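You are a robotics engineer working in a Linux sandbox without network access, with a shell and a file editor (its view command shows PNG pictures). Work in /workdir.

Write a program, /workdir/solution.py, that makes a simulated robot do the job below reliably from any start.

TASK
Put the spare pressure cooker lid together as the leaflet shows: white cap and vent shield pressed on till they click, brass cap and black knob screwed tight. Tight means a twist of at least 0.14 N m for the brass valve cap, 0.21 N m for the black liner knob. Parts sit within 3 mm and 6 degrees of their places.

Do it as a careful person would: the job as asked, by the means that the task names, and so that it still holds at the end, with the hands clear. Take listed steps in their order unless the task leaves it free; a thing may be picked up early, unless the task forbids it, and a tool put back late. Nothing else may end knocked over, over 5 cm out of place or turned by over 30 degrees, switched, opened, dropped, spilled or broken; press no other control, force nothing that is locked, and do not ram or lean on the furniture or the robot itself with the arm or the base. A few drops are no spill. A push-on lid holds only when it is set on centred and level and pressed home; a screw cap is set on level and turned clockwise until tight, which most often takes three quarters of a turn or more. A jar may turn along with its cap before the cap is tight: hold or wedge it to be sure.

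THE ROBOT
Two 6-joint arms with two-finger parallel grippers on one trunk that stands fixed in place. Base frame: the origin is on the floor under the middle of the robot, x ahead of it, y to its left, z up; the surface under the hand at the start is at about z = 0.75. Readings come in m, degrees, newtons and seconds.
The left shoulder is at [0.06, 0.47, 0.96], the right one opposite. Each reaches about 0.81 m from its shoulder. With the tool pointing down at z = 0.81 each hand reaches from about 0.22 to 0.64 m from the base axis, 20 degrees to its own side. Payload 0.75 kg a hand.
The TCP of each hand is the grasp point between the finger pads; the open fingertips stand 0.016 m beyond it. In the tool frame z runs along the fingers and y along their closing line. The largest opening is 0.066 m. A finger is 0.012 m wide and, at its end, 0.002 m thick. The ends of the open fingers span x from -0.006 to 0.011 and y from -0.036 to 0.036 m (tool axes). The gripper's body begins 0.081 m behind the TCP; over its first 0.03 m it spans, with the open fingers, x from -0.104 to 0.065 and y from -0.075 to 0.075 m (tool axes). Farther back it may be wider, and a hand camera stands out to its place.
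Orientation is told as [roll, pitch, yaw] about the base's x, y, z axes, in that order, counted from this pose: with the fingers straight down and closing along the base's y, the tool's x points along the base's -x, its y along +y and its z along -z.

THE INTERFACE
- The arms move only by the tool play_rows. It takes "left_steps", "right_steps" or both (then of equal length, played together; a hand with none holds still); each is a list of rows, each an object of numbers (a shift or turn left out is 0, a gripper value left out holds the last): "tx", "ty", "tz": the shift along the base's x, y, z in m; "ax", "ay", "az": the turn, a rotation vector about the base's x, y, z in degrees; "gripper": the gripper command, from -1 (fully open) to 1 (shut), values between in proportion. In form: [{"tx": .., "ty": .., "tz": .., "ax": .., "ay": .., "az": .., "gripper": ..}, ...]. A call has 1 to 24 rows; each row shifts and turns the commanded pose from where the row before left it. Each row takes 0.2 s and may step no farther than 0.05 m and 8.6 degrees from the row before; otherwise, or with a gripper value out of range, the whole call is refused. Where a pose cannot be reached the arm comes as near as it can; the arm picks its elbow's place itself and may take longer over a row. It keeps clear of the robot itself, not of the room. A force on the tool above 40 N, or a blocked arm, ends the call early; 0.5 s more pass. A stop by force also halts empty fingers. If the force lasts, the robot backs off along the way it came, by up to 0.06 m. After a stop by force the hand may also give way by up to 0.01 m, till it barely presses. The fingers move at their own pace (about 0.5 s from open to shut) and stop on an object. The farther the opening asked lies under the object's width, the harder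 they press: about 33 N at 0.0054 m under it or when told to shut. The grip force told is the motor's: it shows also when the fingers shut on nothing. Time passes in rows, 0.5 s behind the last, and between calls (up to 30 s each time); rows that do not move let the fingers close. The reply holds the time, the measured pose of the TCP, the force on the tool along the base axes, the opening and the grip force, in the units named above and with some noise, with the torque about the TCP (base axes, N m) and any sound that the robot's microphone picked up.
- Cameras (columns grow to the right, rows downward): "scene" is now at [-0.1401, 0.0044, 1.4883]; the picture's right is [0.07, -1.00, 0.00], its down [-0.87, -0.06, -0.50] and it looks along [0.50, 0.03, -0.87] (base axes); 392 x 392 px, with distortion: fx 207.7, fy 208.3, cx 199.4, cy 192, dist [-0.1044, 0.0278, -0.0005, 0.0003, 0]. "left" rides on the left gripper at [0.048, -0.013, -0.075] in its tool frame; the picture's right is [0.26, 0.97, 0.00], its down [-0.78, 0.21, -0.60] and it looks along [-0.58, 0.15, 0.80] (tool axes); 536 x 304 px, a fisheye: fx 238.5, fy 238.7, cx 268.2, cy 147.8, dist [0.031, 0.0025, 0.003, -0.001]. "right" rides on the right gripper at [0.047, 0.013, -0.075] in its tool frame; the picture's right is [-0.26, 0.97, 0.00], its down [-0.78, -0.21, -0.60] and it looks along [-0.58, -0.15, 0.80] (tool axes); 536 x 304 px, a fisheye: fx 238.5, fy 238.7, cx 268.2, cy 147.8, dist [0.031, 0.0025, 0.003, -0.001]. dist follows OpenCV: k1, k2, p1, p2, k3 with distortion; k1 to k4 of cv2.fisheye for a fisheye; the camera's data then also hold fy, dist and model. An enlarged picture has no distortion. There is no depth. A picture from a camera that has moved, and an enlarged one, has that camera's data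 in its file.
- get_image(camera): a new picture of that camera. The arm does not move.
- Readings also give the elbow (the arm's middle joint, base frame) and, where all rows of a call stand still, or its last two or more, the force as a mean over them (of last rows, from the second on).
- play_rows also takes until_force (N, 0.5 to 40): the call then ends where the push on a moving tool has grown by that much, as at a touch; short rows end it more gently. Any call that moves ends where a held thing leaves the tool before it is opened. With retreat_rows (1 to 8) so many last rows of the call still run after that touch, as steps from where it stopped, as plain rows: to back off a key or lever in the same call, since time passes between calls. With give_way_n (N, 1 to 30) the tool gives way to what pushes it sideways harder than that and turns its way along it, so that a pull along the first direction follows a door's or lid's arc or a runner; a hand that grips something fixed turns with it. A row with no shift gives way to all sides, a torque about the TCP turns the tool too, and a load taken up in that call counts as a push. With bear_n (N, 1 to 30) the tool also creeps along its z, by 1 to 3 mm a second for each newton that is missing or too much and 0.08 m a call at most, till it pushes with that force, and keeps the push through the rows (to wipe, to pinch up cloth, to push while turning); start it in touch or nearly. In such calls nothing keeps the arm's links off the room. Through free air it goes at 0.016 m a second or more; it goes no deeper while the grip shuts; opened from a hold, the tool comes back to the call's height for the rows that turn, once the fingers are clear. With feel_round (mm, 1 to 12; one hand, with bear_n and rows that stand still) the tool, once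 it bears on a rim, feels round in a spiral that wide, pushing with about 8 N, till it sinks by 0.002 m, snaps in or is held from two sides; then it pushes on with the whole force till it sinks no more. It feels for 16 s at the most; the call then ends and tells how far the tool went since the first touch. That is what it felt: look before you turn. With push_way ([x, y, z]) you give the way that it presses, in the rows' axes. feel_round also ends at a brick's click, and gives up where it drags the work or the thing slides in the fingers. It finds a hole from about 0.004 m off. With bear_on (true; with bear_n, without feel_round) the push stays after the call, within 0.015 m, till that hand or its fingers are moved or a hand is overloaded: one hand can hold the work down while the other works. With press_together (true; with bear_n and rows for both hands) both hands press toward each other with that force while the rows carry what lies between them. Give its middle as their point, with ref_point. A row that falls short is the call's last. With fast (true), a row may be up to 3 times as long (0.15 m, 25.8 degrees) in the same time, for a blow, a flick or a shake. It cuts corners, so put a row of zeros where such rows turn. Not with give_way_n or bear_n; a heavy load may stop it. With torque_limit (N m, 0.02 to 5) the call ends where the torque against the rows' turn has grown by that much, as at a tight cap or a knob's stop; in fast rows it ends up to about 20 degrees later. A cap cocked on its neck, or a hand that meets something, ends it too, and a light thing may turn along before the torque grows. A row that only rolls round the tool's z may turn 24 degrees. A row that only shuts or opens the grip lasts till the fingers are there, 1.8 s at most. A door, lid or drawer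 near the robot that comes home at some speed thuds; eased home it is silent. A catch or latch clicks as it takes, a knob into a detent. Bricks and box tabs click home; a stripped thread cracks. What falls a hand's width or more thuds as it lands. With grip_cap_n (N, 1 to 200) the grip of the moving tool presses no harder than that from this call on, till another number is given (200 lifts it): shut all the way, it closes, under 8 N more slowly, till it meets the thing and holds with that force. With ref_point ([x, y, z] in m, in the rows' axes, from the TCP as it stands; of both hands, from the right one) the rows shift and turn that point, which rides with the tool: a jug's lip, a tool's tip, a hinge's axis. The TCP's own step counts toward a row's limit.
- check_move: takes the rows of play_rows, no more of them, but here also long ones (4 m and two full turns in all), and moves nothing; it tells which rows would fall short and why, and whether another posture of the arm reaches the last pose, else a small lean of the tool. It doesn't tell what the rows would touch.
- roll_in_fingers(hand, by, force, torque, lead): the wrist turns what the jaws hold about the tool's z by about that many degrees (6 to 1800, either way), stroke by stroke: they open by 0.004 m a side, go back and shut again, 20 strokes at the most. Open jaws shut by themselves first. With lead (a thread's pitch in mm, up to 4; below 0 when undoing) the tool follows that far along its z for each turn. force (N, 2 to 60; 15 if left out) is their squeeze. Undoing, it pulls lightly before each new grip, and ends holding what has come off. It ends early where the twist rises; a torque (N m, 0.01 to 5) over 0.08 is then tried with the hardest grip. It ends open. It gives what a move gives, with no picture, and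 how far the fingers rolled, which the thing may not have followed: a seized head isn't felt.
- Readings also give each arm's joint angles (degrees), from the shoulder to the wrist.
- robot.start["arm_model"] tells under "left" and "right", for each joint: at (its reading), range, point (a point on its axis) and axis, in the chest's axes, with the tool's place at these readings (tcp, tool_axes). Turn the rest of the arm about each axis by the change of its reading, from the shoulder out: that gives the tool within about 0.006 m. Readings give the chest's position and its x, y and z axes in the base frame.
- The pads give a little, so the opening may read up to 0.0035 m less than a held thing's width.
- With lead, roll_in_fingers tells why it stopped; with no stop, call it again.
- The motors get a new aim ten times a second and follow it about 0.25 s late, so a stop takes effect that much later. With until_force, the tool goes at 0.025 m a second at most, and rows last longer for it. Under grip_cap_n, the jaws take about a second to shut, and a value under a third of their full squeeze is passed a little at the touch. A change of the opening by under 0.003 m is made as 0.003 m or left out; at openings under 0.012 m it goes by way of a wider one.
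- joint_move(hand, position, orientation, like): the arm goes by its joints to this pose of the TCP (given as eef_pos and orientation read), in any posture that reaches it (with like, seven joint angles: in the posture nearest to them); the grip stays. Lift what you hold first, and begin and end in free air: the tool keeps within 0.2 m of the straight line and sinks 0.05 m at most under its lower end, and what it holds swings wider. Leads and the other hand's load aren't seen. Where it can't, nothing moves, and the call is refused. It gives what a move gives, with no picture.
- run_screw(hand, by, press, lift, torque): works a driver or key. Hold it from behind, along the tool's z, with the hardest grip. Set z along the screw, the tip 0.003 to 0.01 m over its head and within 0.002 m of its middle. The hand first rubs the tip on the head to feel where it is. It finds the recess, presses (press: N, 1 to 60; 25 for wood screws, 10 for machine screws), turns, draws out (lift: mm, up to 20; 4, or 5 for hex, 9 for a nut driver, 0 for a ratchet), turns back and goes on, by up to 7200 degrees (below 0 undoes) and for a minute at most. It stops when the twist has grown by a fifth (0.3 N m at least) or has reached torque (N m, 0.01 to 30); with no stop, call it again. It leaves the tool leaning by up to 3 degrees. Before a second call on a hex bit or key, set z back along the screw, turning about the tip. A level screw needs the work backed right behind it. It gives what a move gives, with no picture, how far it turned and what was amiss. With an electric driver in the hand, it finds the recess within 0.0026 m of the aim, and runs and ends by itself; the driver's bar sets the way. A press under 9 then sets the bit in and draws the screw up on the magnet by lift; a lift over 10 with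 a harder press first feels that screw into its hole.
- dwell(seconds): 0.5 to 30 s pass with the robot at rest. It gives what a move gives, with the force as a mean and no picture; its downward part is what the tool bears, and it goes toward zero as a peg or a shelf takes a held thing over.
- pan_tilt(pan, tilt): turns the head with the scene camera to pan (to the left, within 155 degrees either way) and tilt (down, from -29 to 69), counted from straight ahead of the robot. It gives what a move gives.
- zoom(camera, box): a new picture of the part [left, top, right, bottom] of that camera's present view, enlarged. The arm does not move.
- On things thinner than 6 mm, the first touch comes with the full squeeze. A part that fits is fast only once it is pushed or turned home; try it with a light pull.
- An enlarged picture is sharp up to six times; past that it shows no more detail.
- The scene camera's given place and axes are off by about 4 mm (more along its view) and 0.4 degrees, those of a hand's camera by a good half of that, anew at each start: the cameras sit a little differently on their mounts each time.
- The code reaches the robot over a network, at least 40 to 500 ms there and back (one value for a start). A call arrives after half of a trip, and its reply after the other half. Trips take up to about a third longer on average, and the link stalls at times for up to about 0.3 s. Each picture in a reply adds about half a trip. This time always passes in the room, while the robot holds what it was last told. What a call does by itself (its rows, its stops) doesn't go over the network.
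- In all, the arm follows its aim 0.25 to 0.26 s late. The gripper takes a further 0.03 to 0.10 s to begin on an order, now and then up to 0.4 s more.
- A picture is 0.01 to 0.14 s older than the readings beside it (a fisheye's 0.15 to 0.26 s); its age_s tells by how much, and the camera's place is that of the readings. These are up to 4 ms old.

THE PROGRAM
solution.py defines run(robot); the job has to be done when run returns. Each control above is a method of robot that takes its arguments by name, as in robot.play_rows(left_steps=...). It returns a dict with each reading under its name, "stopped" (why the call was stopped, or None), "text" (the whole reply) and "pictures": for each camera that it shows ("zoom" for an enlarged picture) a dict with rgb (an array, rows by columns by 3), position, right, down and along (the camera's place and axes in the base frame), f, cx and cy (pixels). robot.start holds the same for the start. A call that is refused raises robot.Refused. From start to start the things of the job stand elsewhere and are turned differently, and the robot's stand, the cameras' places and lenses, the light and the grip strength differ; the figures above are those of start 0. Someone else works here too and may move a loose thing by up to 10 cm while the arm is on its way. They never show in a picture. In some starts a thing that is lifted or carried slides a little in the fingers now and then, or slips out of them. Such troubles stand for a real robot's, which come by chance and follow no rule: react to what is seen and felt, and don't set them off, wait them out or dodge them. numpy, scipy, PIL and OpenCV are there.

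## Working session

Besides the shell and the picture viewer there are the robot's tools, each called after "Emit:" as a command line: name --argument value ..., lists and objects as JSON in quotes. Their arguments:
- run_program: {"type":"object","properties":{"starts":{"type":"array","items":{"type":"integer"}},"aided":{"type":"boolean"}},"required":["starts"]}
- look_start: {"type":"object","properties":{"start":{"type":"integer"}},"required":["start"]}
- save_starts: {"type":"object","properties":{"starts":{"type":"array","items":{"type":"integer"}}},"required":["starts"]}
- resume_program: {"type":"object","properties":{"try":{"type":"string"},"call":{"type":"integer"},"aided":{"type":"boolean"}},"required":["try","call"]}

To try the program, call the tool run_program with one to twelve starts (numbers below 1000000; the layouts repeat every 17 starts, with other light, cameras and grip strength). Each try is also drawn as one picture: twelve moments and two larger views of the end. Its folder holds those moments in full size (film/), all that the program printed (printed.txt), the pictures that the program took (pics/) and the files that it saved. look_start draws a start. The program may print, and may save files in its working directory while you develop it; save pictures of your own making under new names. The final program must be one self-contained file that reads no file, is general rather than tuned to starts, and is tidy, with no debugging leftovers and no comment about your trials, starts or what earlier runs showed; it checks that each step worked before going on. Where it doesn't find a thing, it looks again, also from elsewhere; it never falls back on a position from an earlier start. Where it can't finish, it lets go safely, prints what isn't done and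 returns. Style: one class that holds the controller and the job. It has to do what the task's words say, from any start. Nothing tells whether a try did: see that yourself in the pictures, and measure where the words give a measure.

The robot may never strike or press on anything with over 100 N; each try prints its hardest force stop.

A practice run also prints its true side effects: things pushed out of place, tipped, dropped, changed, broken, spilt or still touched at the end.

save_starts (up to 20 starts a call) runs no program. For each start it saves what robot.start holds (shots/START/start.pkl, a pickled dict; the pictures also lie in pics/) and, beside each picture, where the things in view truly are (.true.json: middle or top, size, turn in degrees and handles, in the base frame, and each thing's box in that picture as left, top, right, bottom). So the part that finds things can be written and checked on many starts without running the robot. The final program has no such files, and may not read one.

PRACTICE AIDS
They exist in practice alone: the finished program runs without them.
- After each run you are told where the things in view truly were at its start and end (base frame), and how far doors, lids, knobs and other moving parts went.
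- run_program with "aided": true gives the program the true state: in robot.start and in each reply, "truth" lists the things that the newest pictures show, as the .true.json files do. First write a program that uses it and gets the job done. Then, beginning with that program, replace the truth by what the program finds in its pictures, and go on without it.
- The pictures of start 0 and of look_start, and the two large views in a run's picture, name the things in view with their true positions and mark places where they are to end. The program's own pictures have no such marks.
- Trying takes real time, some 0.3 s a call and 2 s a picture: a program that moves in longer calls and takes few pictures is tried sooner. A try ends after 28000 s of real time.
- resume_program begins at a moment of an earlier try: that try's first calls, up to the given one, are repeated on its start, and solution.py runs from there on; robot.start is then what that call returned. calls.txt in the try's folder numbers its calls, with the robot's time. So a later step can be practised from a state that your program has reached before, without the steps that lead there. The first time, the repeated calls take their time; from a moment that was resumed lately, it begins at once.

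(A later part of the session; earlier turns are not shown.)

```bash
cd /workdir && cat src/f_handle.py
```

```text
    # Taking and putting

    def stages(self, part):
        """Free poses on the table or the board at which a part can be put down and gripped anew."""
        ways = [turn(2, yaw) for yaw in SPINS[::4]] if part.keyed else [np.eye(3)]
        ways += attitudes((90,), 12) if lean(part.T) > 60 * DEG and not part.large else []
        rows, apart = ((290, 320, 470, 510), 45) if part.large else ((270, 330), 90)
        places = [(x, y) for x in rows for y in range(-360, 361, apart)]
        poses = []
        for at in np.array(places + [part.T[:2, 3]] * part.large, float):
            level = self.level_at(np.r_[at, 0])
            round_it = [at + (part.radius + (3 if part.large else 20)) * share * np.array([np.cos(a), np.sin(a)])
                        for a in SPINS for share in np.linspace(0, 1, 12)]
            heights = self.maps[9][cells(np.array(round_it))]
            free = heights.max() < level + 1 and all(norm(at - bad[:2]) > 40 for bad in self.bad_stages)
            if free and level < LID_FLOOR and (heights > level - 1).mean() > 0.8:
                poses += [laid(part, R, at, level) for R in ways]
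        return poses

    def taking_costs(self, part, T):
        """The cost of each grasp of a part at a pose, raised for those like one that has failed there."""
        costs, tools = grasp_costs(self.maps, part, T), T @ grasps(part)[1]
        for hand, failed in part.failed_grasps:
            alike = (tools[..., :3, :3] * failed[:3, :3]).sum((-1, -2)) > 2.7
            costs[HANDS.index(hand)] += 1.5 * (alike & (norm(tools[..., :3, 3] - failed[:3, 3], axis=-1) < 70))
        return costs

    def plan(self, part, aside=False):
        """The first move on the cheapest way to the part's place, if need be over stages; None if there is no way."""
        self.map_heights(without=part)
        pitch, holds = grasps(part)
        poses = [squared_up(part, part.T), self.seat(part)]
        costs = [self.taking_costs(part, poses[0]), grasp_costs(self.maps, part, poses[1])]
        blind = 0.7 if part.large else np.inf   # pitched the other way, the camera does not see the seat
        costs[1] += np.where(pitch > -1 * DEG, ((pitch - 25 * DEG) / (30 * DEG)) ** 2, blind)[:, None]

        def brief(cost):
            return cost if part.keyed else cost.min(-1, keepdims=True)

        if aside or not (brief(costs[0]) + brief(costs[1])).min() < 1.5:
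            stages = self.stages(part)
            poses += stages
            for T in stages:
                visits = sum(norm(T[:2, 3] - used[:2]) < 40 for used in part.used_stages)
                costs.append(self.taking_costs(part, T) + 0.4 * visits)
        table = np.array([brief(cost).ravel() for cost in costs])
        onward = np.array([1.5 + (row + table).min(1) for row in table])
        to_go = np.where(np.arange(len(poses)) == 1, 0, np.inf)
        for _ in range(3):
            to_go[2:] = (onward[2:] + to_go).min(1, initial=np.inf)
        to_go[1] = np.inf if aside else 0
        goal = int(np.argmin(onward[0] + to_go))
        if not np.isfinite(onward[0, goal] + to_go[goal]):
            return None
        side, kind, spin = np.unravel_index(np.argmin(table[0] + table[goal]), brief(costs[0]).shape)
        spins = (spin, spin) if part.keyed else (costs[0][side, kind].argmin(), costs[goal][side, kind].argmin())
        grasp = pose(inv(part.T[:3, :3]) @ poses[0][:3, :3]) @ holds[kind, spins[0]]
        return SimpleNamespace(hand=HANDS[side], grasp=grasp, last=goal == 1,
                               goal=poses[goal] @ holds[kind, spins[1]] @ inv(grasp))

    def in_the_way(self, part, gap):
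        """The nearest other loose part, if it comes closer to a part than a gap."""
        outline_of = {other.name: apply(other.T, other.hull)[:, :2]
                      for other in self.loose_parts() if other.T is not None}
        own = outline_of.pop(part.name)
        gaps = {name: norm(points[:, None] - own, axis=2).min() for name, points in outline_of.items()}
        name = min(gaps, key=gaps.get, default=None)
        return next((other for other in self.parts if other.name == name and gaps[name] < gap), None)

    def refit_loose(self, hand, part):
        """Look once more at a part that the hand is about to take."""
        if part.name == 'lid':
            self.refit_lid(hand)
            part.T = self.seat(part)
            return
        view = self.hand_view(hand, apply(part.T, np.vstack([part.hull + d for d in ball(0, 12)])))
        if part.large:
            spread = [4, 4, 3, 0.7 * DEG, 0.7 * DEG, 3 * DEG]
            fit = align([view], part.shape, part.T, spread, part.middle, windows=(12, 8, 5, 3, 2))
        else:   # in the hand's shadow its colour tells little, so only its edges are rated
            spread, view = [4, 4, 3, 1.5 * DEG, 1.5 * DEG, 6 * DEG], shrunk(view, 5 / scale(view, part.T[:3, 3]))
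            near = search(view, part, [part.T], 5, spread)[0].T
            fit = align([view], part.shape, near, spread, part.middle, part.T, (2,))
        self.dbg = [view], fit
        if fit.score < 0.35:
            raise RuntimeError(f'the {part.name} is no longer where it was')
        part.T = fit.T

    def refit_held(self):
        """See how the part sits in the fingers, where it may slide, swing or squash; false if it does not show."""
        held, part, known = self.held, self.held.part, inv(self.held.grasp)
        view = self.hand_view(held.hand, apply(self.held_pose(), np.vstack([part.hull + d for d in ball(0, 5)])))
        view.T = inv(view.tool) @ view.T
        view, pivot = shrunk(view, 6 / scale(view, PAD)), apply(held.grasp, PAD)
        squash = (self.opening(held.hand) + 1.4) / part.width
        forms = [np.eye(4)] + [np.diag([1, squash, 1, 1])] * (squash < 0.9 and not part.large)

        def best_of(steps, spread):
            fits = []
            for form in forms:
                for x, z, swung in steps:
                    start = form @ moved(known, np.r_[x, 0, z, 0, swung * DEG, 0], pivot)
                    fits.append(align([view], part.shape, start, spread, pivot, form @ known, (8, 5, 3, 2, 2)))
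                    fits[-1].T = inv(form) @ fits[-1].T
            return max(fits, key=lambda fit: fit.score)

        swung, spread = 5 if part.large else 8, [1.5, 0.4, 1.5, 1.5 * DEG, 4.5 * DEG, 1.5 * DEG]
        steps = [(0, 0, 0), (2, 0, 0), (-2, 0, 0), (0, 2, 0), (0, -2, 0), (0, 4, 0), (0, 0, swung), (0, 0, -swung)]
        fit = best_of(steps, spread)
        if fit.score < 0.45:
            steps = [(x, z, k * swung) for x in (-6, -3, 0, 3, 6) for z in (-3, 0, 3, 6) for k in (-3, -1.5, 0, 1.5, 3)]
            fit = max(fit, best_of(steps, [6, 0.4, 6, 2 * DEG, 25 * DEG, 2 * DEG]), key=lambda fit: fit.score)
        if part.keyed:   # it may also have spun about its hub
            other = max((align([view], part.shape, T, spread, pivot, windows=(8, 5, 3, 2, 2))
                         for T in fit.T @ pose(turn(2, np.arange(-30, 31, 3) * DEG))), key=lambda fit: fit.score)
            fit = other if other.score > fit.score + 0.04 else fit
        self.dbg = [view], fit
        if fit.score > 0.25:
            held.grasp = inv(pose(Rotation.from_matrix(fit.T[:3, :3]).as_matrix(), fit.T[:3, 3]))
        return fit.score > 0.25

    def check_held(self):
        if not self.refit_held():
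            raise RuntimeError(f'the {self.held.part.name} does not show between the fingers')

    def refit_lid(self, hand, bearing=None, pinned=False):
        """Look at the lid, past what the hand holds and a part that it bears but that is not yet fitted.

        If the hand has just let go of that part, the lid is pinned there and can only have turned about it.
        """
        shape, pivot = self.lid_shape(), bearing.place if pinned else np.zeros(3)
        spread = [3 if pinned else 8] * 2 + [4, 1 * DEG, 1 * DEG, 5 * DEG]
        view = self.hand_view(hand, apply(self.lid, ball(0, 110) * (1, 1, 0.2)))
        if self.held:
            hide_skin(view, apply(view.tool @ inv(self.held.grasp), self.held.part.skin))
            if self.held.part.keyed:   # what shows through the holes is good for a small correction only
                spread = [0.8, 0.8, 0.3, 0.1 * DEG, 0.1 * DEG, 0.4 * DEG]
                fit = align([view], shape, self.lid, spread, windows=(6, 4, 2, 2))
                self.dbg = [view], fit, shape
                self.lid = fit.T
                return view
        if bearing:
            shape += [SimpleNamespace(**{**vars(b), 'profile': b.profile * (1, 1, pinned)})
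                      for b in set_at(bearing.shape, apply(inv(self.lid), self.seat(bearing)[:3, 3]))]
        small = shrunk(view, 1.2 * norm(self.lid[:3, 3] - view.T[:3, 3]) / view.f)
        starts = [self.lid, align([small], shape, self.lid, spread, pivot, windows=(8, 5, 3)).T,
                  slid_level(small, shape, self.lid, pivot, 6 if pinned else 10)[1]]
        fits = [align([view], shape, T, spread, pivot, self.lid, (5, 3, 2, 2)) for T in starts]
        fit = max(fits, key=lambda fit: fit.score)
        if fit.score < 0.6:   # its round rim also fits at a wrong turn
            other = max((align([view], shape, T, spread, pivot, windows=(5, 3, 2, 2))
                         for T in spun(fit.T, fit.T @ pose(p=pivot), np.array([-4, 4]) * DEG)), key=lambda f: f.score)
            fit = other if other.score > fit.score + 0.08 else fit
        if fit.score < 0.48:   # it slides and turns easily
            starts = [slid_level(small, shape, T, pivot, 6 if pinned else 40)
                      for T in spun(self.lid, self.lid @ pose(p=pivot), np.arange(-40, 41, 4) * DEG)]
            starts = [align([small], shape, T, spread, pivot, windows=(8, 5, 3)).T
                      for _, T in sorted(starts, key=lambda start: -start[0])[:4]]
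            fits = [fit] + [align([view], shape, T, spread, pivot, windows=(5, 3, 2, 2)) for T in starts]
            fit = max(fits, key=lambda fit: fit.score - 0.05 * min(abs(difference(fit.T, self.lid)[5]) / (10 * DEG), 1))
        self.dbg = [view], fit, shape
        self.lid_lost = fit.score < 0.35
        if self.lid_lost:
            raise RuntimeError('the lid is not where it was')
        self.lid = fit.T
        return view

    def grip(self, part, hand, grasp):
        """Shut the fingers on a part near a planned grasp; they draw it to their middle."""
        width = self.fingers(hand, 0)
        if not max(part.width - 8, 3) < width < part.width + 2:
            self.fingers(hand, part.width + 2 * LEAST_GAP)
            raise RuntimeError(f'the fingers shut to {width:.1f} mm on the {part.name}')
        step, closing = difference(inv(part.T) @ self.true_pose(hand), grasp, PAD), grasp[:3, 1]
        step = np.r_[step[:3] - closing * (step[:3] @ closing), closing * (step[3:] @ closing)]
        self.held = SimpleNamespace(hand=hand, part=part, planned=grasp, grasp=moved(grasp, step, PAD), seated=False)

    def reach_for(self, part, hand, grasp):
        """Bring the open fingers round a part, looking at it on the way, and grip it."""
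        part.failed_grasps.append((hand, part.T @ grasp))
        self.map_heights(without=part)
        self.fingers(hand, widest_opening(self.maps, part, squared_up(part, part.T) @ grasp))
        self.map_heights()
        self.go(hand, backed_off(part.T @ grasp, 32))
        self.anchor(hand)
        self.map_heights(without=part)
        self.refit_loose(hand, part)
        self.line(hand, backed_off(part.T @ grasp, 12), 5)
        self.refit_loose(hand, part)
        if self.settle(hand, backed_off(part.T @ grasp, 10), within=1.5) > 4:
            raise RuntimeError(f'the hand is held up on its way to the {part.name}')
        self.line(hand, part.T @ grasp, 3)
        missed = self.settle(hand, part.T @ grasp, within=0.8)
        if missed > 2.5:
            raise RuntimeError(f'the fingers do not get round the {part.name}')
        if missed > 0.8:   # the tips may be pressing on something
            self.anchor(hand)
        self.grip(part, hand, grasp)

    def take(self, part, hand, grasp):
        self.reach_for(part, hand, grasp)
        self.line(hand, shift(z=15) @ self.true_pose(hand), 4)
        self.check_held()
        part.failed_grasps.pop()

    def held_pose(self):
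        return self.true_pose(self.held.hand) @ inv(self.held.grasp)

    def relax(self):
        """Stop pushing with the held part."""
        self.lower(self.held_pose(), 0)

    def open_fingers(self):
        """Let go of the held part where it is; returns the hand."""
        held, self.held = self.held, None
        tool = self.true_pose(held.hand)
        held.part.T = tool @ inv(held.grasp)
        self.fingers(held.hand, widest_opening(self.maps, held.part, tool))
        return held.hand

    def let_go(self):
        if self.held.seated and self.held.part.fixing:
            self.relax()
        hand = self.open_fingers()
        self.line(hand, backed_off(self.true_pose(hand), 28), 5)

    def placing_costs(self, poses):
        """The cost of bringing the held part to each of some poses; at a pinch it is let go a little higher."""
        held = self.held
        return np.min([holding_costs(self.maps, held.part, held.hand, shift(z=z) @ poses @ held.grasp) + z / 2
                       for z in (0, 4)], 0)

    def carry(self, poses, height, penalties=0):
        """Carry the held part to a height over the handiest of some poses, choosing anew if it slid on the way."""
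        held = self.held
        for _ in range(4):
            grasp, costs = held.grasp, self.placing_costs(poses) + penalties
            if not np.isfinite(costs.min()):
                break
            goal = poses[np.argmin(costs)]
            self.go(held.hand, shift(z=height) @ goal @ grasp)
            self.anchor(held.hand)
            self.refit_held()
            slid = difference(inv(held.grasp), inv(grasp), apply(grasp, PAD))
            if norm(slid[:3]) < 3.5 and norm(slid[3:]) < (3 if held.part.large else 5) * DEG:
                return goal
        raise RuntimeError(f'the {held.part.name} sits badly in the fingers')

    def lower(self, T, height, push=0.0):
        """One step of the held part toward a height over a pose; returns the height that it has reached."""
        held = self.held
        error = self.nudge(held.hand, shift(z=height) @ T @ held.grasp, inv(held.grasp)[:3, 3], -push * UP, learn=False)
        return height - error[2]

    def put_down(self, poses, penalties=0):
        """Set the held part down at one of some poses on the table or the board."""
        held, T = self.held, self.carry(poses, 16, penalties)
        self.line(held.hand, shift(z=3) @ T @ held.grasp, 3)
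        self.settle(held.hand, shift(z=3) @ T @ held.grasp, apply(inv(held.grasp), held.part.middle), 1.2)
        for height in (0, -2, -4):
            reached = self.lower(T, height)
            if reached > height + 1.8 and height:
                break
        if reached > 8:
            self.bad_stages.append(T[:3, 3])
            raise RuntimeError(f'the {held.part.name} does not come down on the place for it')
        held.part.used_stages.append(T[:3, 3])
        self.let_go()

    def set_aside(self):
        """Put the held part down on a free place: squarely if the hand can, or else as it is held."""
        part = self.held.part
        part.T = self.held_pose()
        self.map_heights(without=part)
        poses = np.array(self.stages(part))
        if not np.isfinite(self.placing_costs(poses).min()):
            places = np.unique(apply(poses, part.middle).round(), axis=0)
            poses = np.array([laid(part, R @ part.T[:3, :3], at, self.level_at(at))
                              for at in places for R in turn(2, SPINS[::4])])
        self.put_down(poses)

    def lid_can_go(self, place):
        """Whether the lid can be drawn to a place without closing in on a loose part."""
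        points = [point[:2] for part in self.loose_parts() if part.T is not None for point in apply(part.T, part.hull)]
        return all(norm(point - place[:2]) >= min(norm(point - self.lid[:2, 3]), 122) for point in points)

    def lid_step(self, place):
        """The level step that brings the lid to a place; while its stud is bare, it is also turned as it first was."""
        return difference(pose(self.lid_home_axes, place), self.lid) * (1, 1, 0, 0, 0, not self.plate_fitted())

    def drag(self, hand, tools, rises):
        """Pull what the hand grips through some poses; if it sticks, take some of its weight off the board."""
        self.follow(hand, tools)
        for rise in rises:
            short = norm(difference(tools[-1], self.true_pose(hand))[:2])
            if short < 8 or norm(self.readings[hand + '_contact_force']) > 24:
                break
            self.follow(hand, [shift(z=rise) @ tools[-1]])

    def draw_lid(self, place):
        """Draw the lid over the board; an arm is soft to the side, so one that points that way is preferred."""
        handle, rises, soft = (self.hub, (), 5) if self.plate_fitted() else (self.stud, (2, 4, 6, 8, 10), 1)
        handle.T, step = self.seat(handle), self.lid_step(place)
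        shares = np.linspace(0, 1, int(max(norm(step[:2]) / 2, abs(step[5]) / DEG)) + 2)[1:]
        moves = np.array([moved(handle.T, share * step) for share in shares]) @ inv(handle.T)
        self.map_heights()
        pitch, holds = grasps(handle)
        costs = self.taking_costs(handle, handle.T) + ((pitch[:, None] - 25 * DEG) / (30 * DEG)) ** 2
        for side, hand in enumerate(HANDS):
            sideways = np.cross(unit(place - SHOULDER[hand]), unit(step[:3]))[2]
            costs[side] += awkwardness(hand, moves[-1] @ handle.T @ holds) + soft * sideways ** 2
        if np.isinf(costs.min()):
            raise RuntimeError('no hand can draw the lid along')
        side, kind, spin = np.unravel_index(costs.argmin(), costs.shape)
        hand = HANDS[side]
        self.reach_for(handle, hand, holds[kind, spin])
        self.held.seated = self.lid_lost = True
        start = self.held_pose()
        self.drag(hand, moves @ self.true_pose(hand), rises)
        self.relax()
        self.lid = moved(self.lid, difference(self.held_pose(), start) * (1, 1, 0, 0, 0, 1))
        self.let_go()
        self.anchor(hand)
        self.refit_lid(hand)
        self.map_heights()
        handle.failed_grasps.pop()

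    def straighten_lid(self):
        """Draw the lid back if the work has shifted or turned it far."""
        step = self.lid_step(self.lid_home)
        if (norm(step[:2]) > 28 or abs(step[5]) > 14 * DEG) and self.lid_can_go(self.lid_home):
            self.draw_lid(self.lid_home)

    def room_for(self, part):
        """A place for the lid, near its own and far from a part, at which the part can be fetched; or else None."""
        def rank(place):
            return sum(norm(place - used) < 4 for used in self.lid_places), -norm(place - apply(part.T, part.middle))

        places = [self.lid_home + radius * way for radius in (32, 41) for way in turn(2, SPINS[::3])[:, :, 0]]
        lid, goals = self.lid, [(place, moved(self.lid, self.lid_step(place)))
                                for place in sorted(places, key=rank) if self.lid_can_go(place)]
        try:
            for place, self.lid in goals:
                if self.plan(part):
                    self.lid_places.append(place)
                    return place
        finally:
            self.lid = lid

    def fetch(self, part):
        """Get a part into a hand that can fit it, moving what is in its way and gripping it anew as needed."""
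        for _ in range(7):
            self.locate(part)
            move, moving = self.plan(part), part
            other = self.in_the_way(part, 5 if move else 50)
            if other and (not move or part.radius < other.radius < 50):
                self.locate(other)
                aside = self.plan(other, aside=True)
                move, moving = (aside, other) if aside else (move, part)
            if not move:
                place = self.room_for(part)
                if place is None:
                    break
                self.draw_lid(place)
                continue
            if move.last and moving.keyed:   # once in the hand, it hides most of the lid
                self.go(move.hand, shift(z=part.clear + 6) @ move.goal @ move.grasp)
                self.anchor(move.hand)
                self.refit_lid(move.hand)
            self.take(moving, move.hand, move.grasp)
            if move.last:
                return
            self.put_down(*near_poses(move.goal))
        raise RuntimeError(f'no hand can bring the {part.name} to its place')
```

```bash
cd /workdir && cat src/d_arm.py; cat dev/hook.py exp/draws2.py exp/draws.py; cat build.sh
```

```text
JOINT_STIFFNESS = np.array([43.0, 265.0, 227.0, 14.0, 52.0, 10.4])   # N m per radian, as it shows in a push
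TRAVEL_ROOM = 20.0
STROKE = 118 * DEG
SNUG, WRIST_FRICTION = 0.12, 0.12   # N m
PARKED = {'left': np.array([20, -12, 95, 0, 85, 0]) * DEG, 'right': np.array([-20, -12, 95, 0, 85, 0]) * DEG}


def gravity_levers(hand, q):
    """For each joint, the lever in metres with which the weight of the hand turns it onward."""
    return -jacobian(hand, q, (0, 0, -110))[2] / 1000


def droop(hand, q):
    """How far each joint comes to rest beyond its aim under gravity."""
    return (np.array([0, 0.12, 0.25, 0, 0, 0]) + np.array([0, 2.15, 0.6, 2, 1.2, 0]) * gravity_levers(hand, q)) * DEG


def play(load):
    """How far each joint stays short of its aim by friction, given how far its load bends it."""
    return np.array([0.11, 0.08, 0.25, 0, 0, 0]) * DEG + np.array([0, 0.6, 0, 0, 0, 0]) * np.abs(load)


def box_round(picture, points, least, most):
    """The square box of a distorted picture that holds points of its camera's frame."""
    slope = norm(points[:, :2], axis=1, keepdims=True) / np.maximum(points[:, 2:], 1)
    if picture.get('model') == 'fisheye':
        radius = np.arctan(slope) * (1 + picture['dist'][0] * np.arctan(slope) ** 2)
    else:
        radius = slope * (1 + picture['dist'][0] * slope ** 2 + picture['dist'][1] * slope ** 4)
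    pixels = np.array([picture['cx'], picture['cy']]) + picture['f'] * radius * unit(points[:, :2])
    limit = np.array(picture['rgb'].shape[1::-1])
    low, high = np.clip(pixels.min(0), 0, limit), np.clip(pixels.max(0), 0, limit)
    size = int(np.clip((high - low).max(), least, min(most, limit.min())))
    corner = np.clip((low + high - size) / 2, 0, limit - size).astype(int)
    return [int(corner[0]), int(corner[1]), int(corner[0]) + size, int(corner[1]) + size]


def ball(centre, radius):
    return centre + radius * unit(np.array([(x, y, z) for x in (-1, 0, 1) for y in (-1, 0, 1) for z in (-1, 0, 1)]))


class LidAssembler:
    """Drives the two soft arms by what their cameras see and puts the lid together."""

    def __init__(self, robot):
        self.robot = robot
        self.readings = dict(robot.start)
        self.lenses = dict(robot.start['pictures'])
        self.gains = dict.fromkeys(self.lenses, np.ones(3))
        self.clicked = False
        self.arms = {}
        for hand in HANDS:
            given = inv(self.read_pose(hand)) @ camera_pose(self.lenses[hand])
            self.arms[hand] = SimpleNamespace(
                aim=None, way=np.ones(6), bias=np.zeros((2, 6)), errors=np.zeros(9), given_mount=given, mount=given)
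        self.scene_fix = np.eye(4)
        self.board = self.lid = self.lid_home = self.lid_home_axes = None
        self.lid_lost = False
        self.bad_stages, self.lid_places = [], []
        self.stud, self.hub = lid_handle(3.95), lid_handle(13.1)
        self.parts = leaflet_parts()
        self.held = None
        self.bare_heights = np.full(MAP_SIZE, 850, np.float32)
        self.maps = {30: self.bare_heights}

    # Readings

    def call(self, control, **arguments):
        reply = getattr(self.robot, control)(**arguments)
        self.readings.update(reply)
        heard = ' '.join(line for line in reply['text'].lower().splitlines() if 'heard' in line)
        self.clicked |= 'snap' in heard or 'click' in heard
        return reply

    def read_pose(self, hand):
        R = Rotation.from_euler('xyz', self.readings[hand + '_orientation'], degrees=True).as_matrix()
        return pose(R @ FINGERS_DOWN, 1000 * np.array(self.readings[hand + '_eef_pos']))

    def read_joints(self, hand):
        return joints(hand, self.read_pose(hand))

    def opening(self, hand):
        return 1000 * self.readings[hand + '_width']

    def reading_error(self, hand, q, errors=None):
        """What the joints truly stand beyond their readings: a fixed part and one that grows with their load."""
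        errors = self.arms[hand].errors if errors is None else errors
        return errors[:6] + np.r_[0, errors[6:8], errors[8], errors[8], 0] * gravity_levers(hand, q)

    def true_pose(self, hand, q=None, errors=None):
        q = self.read_joints(hand) if q is None else q
        return forward(hand, q + self.reading_error(hand, q, errors))[0]

    def joints_for(self, hand, T):
        q = joints(hand, T)
        return q - self.reading_error(hand, q - self.reading_error(hand, q))

    # Motion

    def anchor(self, hand):
        """Set the commanded pose anew, so that it is known exactly and the hand rests where it is."""
        arm, q = self.arms[hand], self.read_joints(hand)
        arm.aim = q - droop(hand, q)
        T = forward(hand, arm.aim)[0]
        angles = Rotation.from_matrix(T[:3, :3] @ FINGERS_DOWN).as_euler('xyz', degrees=True)
        self.call('joint_move', hand=hand, position=list(T[:3, 3] / 1000), orientation=list(angles),
                  like=list(self.readings[hand + '_joint angles']))
        arm.bias[:] = 0

    def play(self, hand, aims, shake=True, **limits):
        """Send the joints through a list of aims; true if a torque limit ended it.

        A last small roll to and fro frees the wrist from friction.
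        """
        arm, steps = self.arms[hand], []
        T = forward(hand, arm.aim)[0]
        for aim in aims + ([aims[-1] + np.eye(6)[5] * 2 * DEG, aims[-1]] if shake else []) + [aims[-1]]:
            before, T = T, forward(hand, aim)[0]
            step = difference(T, before)
            count = int(max(norm(step[:3]) / 45, norm(step[3:]) / (8 * DEG))) + 1
            steps += [np.r_[step[:3] / 1000, step[3:] / DEG] / count] * count
        rows = [dict(zip(('tx', 'ty', 'tz', 'ax', 'ay', 'az'), map(float, step))) for step in steps]
        for first in range(0, len(rows), 24):
            stopped = self.call('play_rows', **{hand + '_steps': rows[first:first + 24]}, **limits)['stopped']
            if stopped:
                self.anchor(hand)
                if limits and 'torque' in stopped:
                    return True
                raise RuntimeError(f'the {hand} arm was stopped: {stopped}')
        arm.aim = aims[-1]
        return False

    def aim_for(self, hand, q, force=(0, 0, 0), point=PAD):
        """The aim that brings the joints to q from the side they come from, pushing with a force in newtons."""
        arm = self.arms[hand]
        load = droop(hand, q) - jacobian(hand, q, point)[:3].T @ force / 1000 / JOINT_STIFFNESS
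        return q - load + arm.way * play(load) + np.where(arm.way > 0, *arm.bias)

    def follow(self, hand, tools, push=0.0, **limits):
        """Go through a list of true poses, pushing down with a force in newtons."""
        arm, before, aims = self.arms[hand], self.read_joints(hand), []
        for q in (self.joints_for(hand, T) for T in tools):
            arm.way = np.where(np.abs(q - before) > 0.05 * DEG, np.sign(q - before), arm.way)
            aims.append(self.aim_for(hand, q, -push * UP))
            before = q
        return self.play(hand, aims, not push, **limits)

    def line(self, hand, T, pace=8.0):
        """Go straight to a true pose, by pace millimetres a row."""
        start = self.true_pose(hand)
        step = difference(T, start, PAD)
        count = int(max(norm(step[:3]) / pace, norm(step[3:]) / (4 * DEG))) + 1
        self.follow(hand, [moved(start, step * (k + 1) / count, PAD) for k in range(count)])

    def travel(self, hand, goal):
        """Go to joint readings by a way on which the gripper and what it holds stay above everything."""
        cloud = [fingertips(self.opening(hand)), behind_fingertips(self.opening(hand))]
        if self.held and self.held.hand == hand:
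            cloud.append(apply(inv(self.held.grasp), self.held.part.hull))
        start = self.read_joints(hand)
        count = int((np.abs(goal - start) / (np.array([3, 3.5, 4.5, 7, 7, 8]) * DEG)).max()) + 2
        tools = np.array([self.true_pose(hand, q) for q in np.linspace(start, goal, count)])
        rises = maximum_filter1d(np.maximum(TRAVEL_ROOM - headroom(self.maps[30], tools, np.vstack(cloud)), 0), 5)
        up, down = (np.linspace(0, rise, int(np.ceil(rise / 15)) + 1) for rise in rises[[0, -1]])
        path = [shift(z=z) @ tools[0] for z in up[1:]] + [shift(z=z) @ T for z, T in zip(rises, tools)]
        path += [shift(z=z) @ tools[-1] for z in np.r_[down, down[-1]][::-1]]
        self.follow(hand, path)

    def go(self, hand, T):
        """Bring a hand to a true pose, with the other one out of its way."""
        self.park(HANDS[hand == 'left'])
        self.travel(hand, self.joints_for(hand, T))

    def nudge(self, hand, T, point=PAD, force=(0, 0, 0), learn=True):
        """One closed-loop step toward a true pose. Joints with play turn back only where it is worth it."""
        arm, q = self.arms[hand], self.read_joints(hand)
        weights = np.r_[1, 1, 0.6, np.full(3, 0.5 / DEG)]
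        error = difference(T, self.true_pose(hand), point) * weights
        J = jacobian(hand, q + self.reading_error(hand, q), point) * weights[:, None]
        free = np.ones(6, bool)
        for _ in range(3):
            step = np.linalg.solve((J * free).T @ (J * free) + np.eye(6) * (0.1 / DEG) ** 2, (J * free).T @ error)
            free &= (step * arm.way > 0) | (np.abs(step) >= np.array([0.1, 0.2, 0.2, 0, 0, 0]) * DEG)
        step *= free
        arm.way = np.where(step != 0, np.sign(step), arm.way)
        self.play(hand, [self.aim_for(hand, q + step, force, point)])
        if learn:
            miss = 0.5 * (q + step - self.read_joints(hand))
            sides = np.array([arm.way > 0, arm.way < 0]) | (np.arange(6) > 2)
            arm.bias = np.clip(arm.bias + sides * miss, -0.5 * DEG, 0.5 * DEG)
        return difference(T, self.true_pose(hand), point)

    def settle(self, hand, T, point=PAD, within=0.6):
        """Nudge a hand till it is at a true pose; returns by how much it still misses."""
        error, weights = difference(T, self.true_pose(hand), point), (1, 1, 0.6)
        for _ in range(8):
            if norm(error[:3] * weights) < within and norm(error[3:]) < 1.5 * DEG:
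                break
            error = self.nudge(hand, T, point)
        return norm(error[:3] * weights)

    def fingers(self, hand, opening):
        row = {'gripper': float(np.clip(1 - 2 * opening / FULL_OPENING, -1, 1))}
        for _ in range(3):
            if not self.call('play_rows', **{hand + '_steps': [row]})['stopped']:
                break
            self.anchor(hand)
        return self.opening(hand)

    def park(self, hand):
        if np.abs(self.read_joints(hand) - PARKED[hand]).max() > 5 * DEG:
            self.travel(hand, PARKED[hand])

    # Pictures

    def zoom(self, camera, T, points, least, most):
        """An enlarged, white-balanced picture of points from a camera at a pose; it carries the pose as it is read."""
        box = box_round(self.lenses[camera], apply(inv(T), points), least, most)
        picture = self.call('zoom', camera=camera, box=box)['pictures']['zoom']
        rgb = np.clip(picture['rgb'] * self.gains[camera], 0, 255).astype(np.uint8)
        view = make_view(rgb, picture['f'], (picture['cx'], picture['cy']), camera_pose(picture))
        view.subject = points.mean(0)
        return view

    def hand_view(self, hand, points):
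        """An enlarged picture of points from a hand's camera, with the fingers masked."""
        arm = self.arms[hand]
        view = self.zoom(hand, self.true_pose(hand) @ arm.mount, points, 90, 300)
        view.q = joints(hand, view.T @ inv(arm.given_mount))
        view.tool = self.true_pose(hand, view.q)
        view.T = view.tool @ arm.mount
        for piece in (np.vstack([FINGER_TIP, FINGER_ROOT]), np.vstack([FINGER_ROOT, FINGER_CARRIER])):
            for finger in both_fingers(piece, self.opening(hand)):
                hide(view, apply(view.tool, finger), 3)
        return view

    def scene_view(self, points, least=66, most=392):
        view = self.zoom('scene', self.scene_fix @ camera_pose(self.lenses['scene']), points, least, most)
        view.T = self.scene_fix @ view.T
        return view

    # Calibration

    def calibrate_mount(self, hand):
        """Find where the hand's camera truly sits from where it sees the open fingertips."""
        arm, edges = self.arms[hand], finger_edges(self.opening(hand))
        view = self.hand_view(hand, apply(self.true_pose(hand), np.vstack([edges[0] + d for d in ball(0, 9)])))
        view.T, view.hidden = arm.mount, 0 * view.hidden
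        look = unit(PAD - arm.mount[:3, 3])
        starts = [slid_round(view, edges, pose(p=look * depth), PAD, 45) for depth in np.arange(-12, 13, 1.5)]
        starts = [pose(p=apply(T, PAD) - PAD) for _, T in sorted(starts, key=lambda start: -start[0])[:3]]
        fit = max((align([view], edges, T, [6, 6, 6] + [0.1 * DEG] * 3, PAD) for T in starts), key=lambda f: f.score)
        if fit.score > 0.55:
            arm.mount = inv(fit.T) @ arm.mount
        return fit.score > 0.55

    def sighting_postures(self, hand, count):
        """Postures from which the hand sees the lid and which together tell most about the arm's errors."""
        random, mount = np.random.default_rng(0), self.arms[hand].mount
        bearing = np.arctan2(*(self.lid[:2, 3] - SHOULDER[hand][:2])[::-1])
        heading, tilt, roll, far = random.uniform((-2, -0.5, -0.5, 190), (2, 0.4, 0.5, 320), (20000, 4)).T
        R = tool_axes(bearing + heading, tilt) @ turn(0, roll)
        look = R @ mount[:3, :3] @ unit(np.array([0, -0.15, 1]))
        tools = pose(R, self.lid[:3, 3] - look * far[:, None] - R @ mount[:3, 3])
        usable = np.flatnonzero((freedom(joints(hand, tools)) > 4 * DEG) & (look[:, 2] < -0.55))
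        cloud = np.vstack([fingertips(FULL_OPENING), behind_fingertips(FULL_OPENING)])
        usable = usable[headroom(self.maps[30], tools[usable], cloud) > 45]
        found = []
        for k in sorted(usable, key=lambda k: max(look[k, 2], -0.7) + max(far[k], 270) / 600)[:600]:
            q = joints(hand, tools[k])
            J = jacobian(hand, q, apply(inv(tools[k]), self.lid[:3, 3]))
            J[3:] /= 0.5 * DEG
            found.append((q, np.c_[J, np.eye(6)[:, [0, 1, 5]]], look[k, 2]))
        chosen = [min(found, key=lambda f: f[2] + 0.2 * abs(f[0][5]))]
        while len(chosen) < count:
            known = sum(f[1].T @ f[1] for f in chosen) + np.eye(9) * 1e-3
            found = [f for f in found if norm(f[0] - chosen[-1][0]) > 30 * DEG] or found
            chosen.append(max(found, key=lambda f: np.linalg.slogdet(known + f[1].T @ f[1])[1]))
        route = [chosen.pop(0)[0]]
        while chosen:
            route.append(chosen.pop(int(np.argmin([norm(f[0] - route[-1]) for f in chosen])))[0])
        return route

    def lid_shape(self):
        return LID.shape + [b for part in self.parts if part.fitted for b in set_at(part.shape, part.place)]

    def sight_lid(self, view, doubt):
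        """The lid's pose as one picture shows it, given the angle by which the camera may be off."""
< truncated lines 291-305 >
... the lid."""
        usual = np.r_[np.zeros(6), 0.6, 0.8, 1.0] * DEG
        spread = np.r_[0.7, 0.7, 0.7, 2.5, 2.5, 3.5, 0.5, 0.8, 1.5] * DEG

        def lid_at(x):
            return pose(turn(2, x[20]), (x[18], x[19], LID_FLOOR))

        def misfit(x):
            errors = dict(zip(HANDS, (x[:9], x[9:18])))
            rows = [(errors[hand] - usual) / spread for hand in HANDS] + [(x[18:20] - first_guess[:2, 3]) / 6]
            for seen in sightings:
                off = difference(self.true_pose(seen.hand, seen.view.q, errors[seen.hand]) @ seen.T, lid_at(x))
                rows.append(off / np.r_[np.full(3, 0.8), np.full(3, 0.4 * DEG)] / (1 if seen.score > 0.48 else 4))
            return np.concatenate(rows)

        yaw = np.arctan2(self.lid[1, 0], self.lid[0, 0])
        start = np.r_[self.arms['left'].errors, self.arms['right'].errors, self.lid[:2, 3], yaw]
        best = least_squares(misfit, start, loss='soft_l1', f_scale=2, x_scale=np.r_[spread, spread, 5, 5, DEG],
                             max_nfev=15)
        self.arms['left'].errors, self.arms['right'].errors = best.x[:9], best.x[9:18]
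        return lid_at(best.x)

    def calibrate(self):
        """Let each hand look at the lid from several postures, to learn how its readings differ from the truth."""
        sightings, first_guess = [], self.lid
        for hand, side in zip(HANDS, (1, -1)):
            for y in (150, 50, 250):
                self.go(hand, pose(tool_axes(-side * 60 * DEG, 0), (260, side * y, 900)))
                self.gains[hand] = np.ones(3)
                if self.calibrate_mount(hand):
                    break
            views = []
            for q in self.sighting_postures(hand, 7):
                self.go(hand, forward(hand, q)[0])
                view = self.hand_view(hand, apply(self.lid, ball(0, 150) * (1, 1, 0.2)))
                fit = self.sight_lid(view, (7.5 if not views else 3 if len(views) < 3 else 2) * DEG)
                if fit.score > 0.3:
                    views.append(view)
                    sightings.append(SimpleNamespace(hand=hand, view=view, score=fit.score, T=inv(view.tool) @ fit.T))
                    self.lid = self.solve_calibration(sightings, first_guess)
            if len(views) < 4:
                raise RuntimeError(f'the {hand} hand could not make out the lid')
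            for seen in sightings[-len(views):]:   # an early fit may have caught the wrong edges
                tool = self.true_pose(hand, seen.view.q)
                seen.view.T = tool @ self.arms[hand].mount
                fit = align([seen.view], self.lid_shape(), self.lid, [30] * 3 + [5 * DEG] * 3, windows=(5, 3, 2, 2))
                if fit.score > seen.score:
                    seen.score, seen.T = fit.score, inv(tool) @ fit.T
            self.lid = self.solve_calibration(sightings, first_guess)
            self.gains[hand] = np.median([tint(view, apply(self.lid, LID_BARE)) for view in views], 0)
        self.scene_fix = pose(p=self.lid[:3, 3] - first_guess[:3, 3])
        self.lid_home, self.lid_home_axes = self.lid[:3, 3], self.lid[:3, :3]


# ---- development hooks
import pickle, time, traceback
np.set_printoptions(precision=2, suppress=True, linewidth=200)
_LOG = []; _S = SimpleNamespace(job=None, n=0, truth={}, f=None, data=[], t0=time.time())
def log(*a):
    if _S.f is None: _S.f = open('log.txt', 'w')
    print(f'[{_S.n} {_S.job.readings["time_s"]:.0f}s]' if _S.job else '', *a, file=_S.f, flush=True)
def slim(v): return SimpleNamespace(**{k: x for k, x in vars(v).items() if k not in ('gx', 'gy', 'smooth', 'maps')})
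def fat(v):
    w = make_view(v.rgb, v.f, v.centre, v.T); vars(w).update(vars(v)); return w
def dump(name, obj): pickle.dump(obj, open(name + '.pkl', 'wb'))
def overlay(view, items, z=1):
    im = cv2.resize(view.rgb[:, :, ::-1], None, fx=z, fy=z, interpolation=cv2.INTER_CUBIC).copy()
    for c in cv2.findContours(view.hidden.copy(), cv2.RETR_LIST, cv2.CHAIN_APPROX_SIMPLE)[0]: cv2.polylines(im, [(c * z).astype(np.int32)], True, (255, 160, 0), 1)
    for (shape, T), col in zip(items, [(255, 0, 255), (0, 255, 255), (255, 255, 0), (0, 0, 255)] * 9):
        uv = traced(view, shape, T, 5 / z / scale(view, T[:3, 3]))[1]
        for u in uv[in_picture(view, uv)]: cv2.circle(im, tuple(np.round(((u + .5) * z - .5) * 8).astype(int)), 7, col, -1, cv2.LINE_AA, 3)
    return im
def snap(tag, view, items, text=''):
    im = overlay(view, items); cv2.putText(im, f'{_S.n} {tag} {text}', (3, 14), 0, .5, (0, 0, 0), 3); cv2.putText(im, f'{_S.n} {tag} {text}', (3, 14), 0, .5, (0, 255, 255), 1)
    cv2.imwrite(f'v{_S.n:04d}_{tag}.jpg', im)
def desc(T): return f'{np.round(T[:3, 3], 1)} lean {lean(T) / DEG:.1f} az {np.arctan2(T[1, 2], T[0, 2]) / DEG:.0f} yaw {np.arctan2(T[1, 0], T[0, 0]) / DEG:.1f}'
def wrap_method(name, after=None, before=None):
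    old = getattr(LidAssembler, name, None)
    if old is None: return
    def new(self, *a, **k):
        _S.job = self
        if before: before(self, *a, **k)
        r = old(self, *a, **k)
        if after: after(self, r, *a, **k)
        return r
    setattr(LidAssembler, name, new)
def _call(self, r, control, **k):
    _S.n += 1
    for t in r.get('truth') or []: _S.truth[t['name']] = dict(t, n=_S.n)
    if r.get('stopped'): log('STOPPED', control, r['stopped'])
    known = ('time_s', 'left_', 'right_', 'chest', 'head pan', 'truth')
    extra = [l for l in r['text'].splitlines() if l.strip() and not l.startswith(known) and 'joints allow' not in l]
    if extra and control not in ('zoom', 'get_image'): log('TEXT', control, ' | '.join(extra)[:400])
wrap_method('call', _call)
TN=dict(zip(['red float','white cap','plunger','brass cap','vent shield','sealing ring','liner plate','black knob'],['red float','white float cap','safety valve plunger','brass valve cap','vent shield','blue sealing ring','aluminum liner plate','black liner knob']))
DU = np.r_[1, 1, 1, DEG, DEG, DEG]
def truth_pose(name):
    t = _S.truth[TN.get(name, name)]; return np.array(t['centre']) * 1000, t
def tr(name):
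    if TN.get(name, name) not in _S.truth: return ''
    c, t = truth_pose(name); return f'(truth {c} tilt {t["tilt"]} yaw {t["yaw"]} @{t["n"]})'
def _view(s, r, *a, **k): _S.view = r
wrap_method('hand_view', _view)
wrap_method('sight_lid', lambda s, r, view, doubt: log('lid', round(r.score, 2), desc(r.T)) if r.score < .5 else 0)
wrap_method('calibrate_mount', lambda s, r, h: log('mount', h, r) if not r else 0)
wrap_method('calibrate', lambda s, r: log('calib', desc(s.lid), tr('spare cooker lid'), *[s.arms[h].errors / DEG for h in HANDS], s.gains))
wrap_method('find_small', lambda s, r, wanted, *a: log('leads', [(p.name, [(round(float(f.score), 2), apply(f.T, p.middle).round()) for f in p.leads[:2]]) for p in wanted]))
wrap_method('inspect', lambda s, r, p, lead: (log('inspect', p.name, r, *((apply(p.T, p.middle).round(1), f'lean {lean(p.T)/DEG:.1f}') if r else ()), tr(p.name)), snap('insp', _S.view, [(p.shape, p.T if r else lead)], p.name)))
def _plan(s, r, p, **k):
    if r is None: return log('PLAN none', p.name)
    h, g, T, last = r.hand, r.grasp, r.goal, r.last
    log('PLAN', p.name, h, 'last' if last else 'stage', f'pitch {np.arctan2(np.hypot(*g[:2, 2]), -g[2, 2]) / DEG * -np.sign(g[2, 0]):.0f}', 'q pick', (joints(h, p.T @ g) / DEG).round(), 'put', (joints(h, T @ g) / DEG).round(), desc(T))
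wrap_method('plan', _plan)
def _pre(s, *a, **k): _S.old = SimpleNamespace(lid=s.lid, grasp=s.held.grasp if s.held else None)
wrap_method('settle', lambda s, r, h, *a, **k: log(f' settle {_S.n - _S.n0}x {r:.1f}', (difference(a[0], s.true_pose(h), *a[1:2] or [PAD]) / DU).round(1), forces(s, h) if r > 1.8 else ''), lambda s, *a, **k: setattr(_S, 'n0', _S.n))
wrap_method('fingers', lambda s, r, h, o: log(f' fingers {o:.1f} -> {r:.1f} F {s.readings[h + "_grip_force"]}'))
def forces(s, h): return f'F {np.array(s.readings[h + "_contact_force"])} M {np.array(s.readings[h + "_moment"])}'
def _lower(s, r, T, depth, force=0):
    h = s.held.hand; log(f' lower to {depth:.1f} push {force:.0f} -> {r:.1f}', (difference(s.true_pose(h) @ inv(s.held.grasp), T) / DU).round(1), forces(s, h))
wrap_method('lower', _lower)

def save(j, tag=''):
    dump(f'state{_S.n}{tag}', ({k: v for k, v in vars(j).items() if k not in ('robot', 'maps', 'readings', 'bare_heights', 'dbg')}, _S.n, _S.truth))
def begin(robot, path=None):
    if path is None:
        j = LidAssembler(robot); _S.job = j
        for t in robot.start.get('truth') or []: _S.truth[t['name']] = dict(t, n=0)
        return j
    j = LidAssembler.__new__(LidAssembler); _S.job = j
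    state, _S.n, _S.truth = pickle.load(open(path, 'rb')); vars(j).update(state)
    for p, q in zip(j.parts, leaflet_parts()):
        vars(p).update({k: v for k, v in vars(q).items() if k not in vars(p) or k not in ('T', 'fitted', 'fastened', 'leads', 'failed_grasps', 'turned')})
    vars(j).setdefault('clicked', False); vars(j).setdefault('bad_stages', []); vars(j).setdefault('lid_lost', False); vars(j).setdefault('lid_home', j.lid[:3, 3]); vars(j).setdefault('lid_home_axes', j.lid[:3, :3]); vars(j).setdefault('lid_places', []); j.stud, j.hub = lid_handle(3.95), lid_handle(13.1)
    j.robot, j.readings = robot, dict(robot.start); j.bare_heights = workstation(j.board); j.map_heights(without=j.held.part if j.held else None)
    return j

def _hop(s, r, p, h):
    v, fit, pts, off = s.dbg; log(f'SITS {p.name} {r:.1f} score {fit.score:.2f} col {colour_match(v, p, fit.T):.2f}', (off / DU).round(1), tr(p.name), tr('spare cooker lid')); snap('sits', v, [(pts, fit.T)], f'{r:.1f} {fit.score:.2f}')
wrap_method('height_over_place', _hop)
wrap_method('tighten', lambda s, r, p, a, push: log('TIGHTEN', r, np.array(s.dbg), tr('spare cooker lid')))
wrap_method('refit_board', lambda s, r, v, p: log(' board', desc(s.board)))
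wrap_method('twist', lambda s, r, p, a, push: log(f'TWIST {a / DEG:.0f} {r} push {push} total {p.turned / DEG:.0f}', forces(s, s.held.hand), 'q', (s.read_joints(s.held.hand) / DEG).round(), tr(p.name), tr('spare cooker lid')))
wrap_method('fit', lambda s, r, p: (log('FITTED', p.name, f'real {time.time() - _S.t0:.0f}'), save(s)))
wrap_method('recover', None, lambda s: log('RECOVER'))
def print(*a, _p=print, **k):
    if 'file' not in k:
        log('PRINT', *a)
        import sys
        if sys.exc_info()[0] not in (None, RuntimeError): log(traceback.format_exc())
    _p(*a, **k)

def snaps(tag, views, items, text=''):
    ims = [overlay(v, items) for v in views]; h = max(len(i) for i in ims)
    im = np.hstack([cv2.resize(i, (h, h)) for i in ims])
    for c, w in (((0, 0, 0), 3), ((0, 255, 255), 1)): cv2.putText(im, f'{_S.n} {tag} {text}', (3, 34), 0, .6, c, w)
    cv2.imwrite(f'v{_S.n:04d}_{tag}.jpg', im)
def wrap_always(name, after):
    old = getattr(LidAssembler, name)
    def new(s, *a, **k):
        was = SimpleNamespace(lid=s.lid, grasp=s.held.grasp if s.held else None, T={p.name: p.T for p in s.parts}); s.dbg = None
        try: return old(s, *a, **k)
        finally:
            if s.dbg is not None and not (name == 'refit_loose' and a[1].name == 'lid'): after(s, was, s.dbg[0], s.dbg[1], *a, **k)
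    setattr(LidAssembler, name, new)
wrap_always('refit_loose', lambda s, was, vs, f, h, p: (log(f' loose {f.score:.2f}', difference(f.T, was.T[p.name], p.middle) / DU), snaps('loose', vs, [(p.shape, f.T)], f'{p.name} {f.score:.2f}')))
wrap_always('refit_held', lambda s, was, vs, f: (log(f' held {f.score:.2f}', difference(inv(s.held.grasp), inv(was.grasp), apply(was.grasp, PAD)) / DU), snaps('held', vs, [(s.held.part.shape, f.T)], f'{f.score:.2f}')))
wrap_always('refit_lid', lambda s, was, vs, f, *a, **k: (log(f' lidfit {f.score:.2f}', difference(f.T, was.lid) / DU), snaps('lid', vs, [(s.dbg[2], f.T)], f'{f.score:.2f}')))
wrap_method('grip', lambda s, r, p, h, g: log(' gripped', tr('spare cooker lid')) if p.turned else 0)
wrap_method('survey', lambda s, r, *a: (log('SURVEYED', f'real {time.time() - _S.t0:.0f}'), save(s)))
wrap_method('sweep', lambda s, r, *a: log('SWEPT', r), lambda s, p, st: log('SWEEP', p.name))
wrap_method('open_fingers', lambda s, r: log(' released', *[tr(p.name) for p in s.parts if p is _S.part]) if not _S.part.turned else 0, lambda s: setattr(_S, 'part', s.held.part))

def _pc(s, r, poses):
    if len(poses) <= 48 and not np.isfinite(r[0] if len(poses) == 28 else r.min()):
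        h = s.held; tools = poses @ h.grasp; g = h.grasp
        log('INFEASIBLE', h.part.name, len(poses), 'best', r.min().round(2), 'awk', awkwardness(h.hand, tools)[[0]], awkwardness(h.hand, tools).min(), 'q', (joints(h.hand, tools[0]) / DEG).round(),
            'tips', headroom(s.maps[1], tools, fingertips(h.part.width + 5.6))[0].round(1), 'body', headroom(s.maps[9], tools, behind_fingertips(h.part.width + 5.6))[0].round(1),
            'off plan', (difference(g, h.planned, PAD) / DU).round(1)); save(s, '')
wrap_method('placing_costs', _pc)

wrap_method('draw_lid', lambda s, r, place: log('DRAWN', place.round(1), desc(s.lid), tr('spare cooker lid')), lambda s, place: log('DRAW', desc(s.lid), '->', place.round(1)))
def _line(s, r, h, T, *a, **k):
    if s.held and s.held.part.name == 'lid': log('  drag left', (difference(T, s.true_pose(h), PAD) / DU).round(1), forces(s, h), tr('spare cooker lid'))
def _follow(s, r, h, tools, *a, **k):
    if s.held and s.held.part.name == 'lid': log('  dragged', h, (s.read_joints(h) / DEG).round(), (difference(tools[-1], s.true_pose(h), PAD) / DU).round(1), forces(s, h), tr('spare cooker lid'))
wrap_method('follow', _follow)
def run(robot):
    j = begin(robot)
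    j.prepare()
    random = np.random.default_rng(int(1e4 * robot.start['left_eef_pos'][0]))
    for k in range(12):
        for a in random.uniform(0, 2 * np.pi, 8):
            place = j.lid_home + (41 * np.array([np.cos(a), np.sin(a), 0]) if k % 2 == 0 else 0)
            if j.lid_can_go(place):
                try: j.draw_lid(place)
                except RuntimeError as e: print('draw', e); j.recover()
                log("MISS", (j.lid_step(place) / DU).round(1), tr("spare cooker lid"))
                break
    j.leave()
def run(robot):
    j = begin(robot)
    j.prepare()
    random = np.random.default_rng(int(1e4 * robot.start['left_eef_pos'][0]))
    for part in j.parts:
        for a in random.uniform(0, 2 * np.pi, 8):
            place = j.lid_home + 38 * np.array([np.cos(a), np.sin(a), 0])
            if j.lid_can_go(place):
                try: j.draw_lid(place)
                except RuntimeError as e: print('draw', part.name, e); j.recover()
                break
        j.fit(part)
    j.leave()
#!/bin/bash
# usage: build.sh [extra files]; no arguments gives the final program
cd /workdir
if [ $# -eq 0 ]; then cat src/0_head.py src/[a-y]_*.py src/z_run.py | grep -v '^ *self.dbg = ' > solution.py
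else cat src/0_head.py src/[a-y]_*.py "$@" > solution.py; fi
python3 -m py_compile solution.py
```

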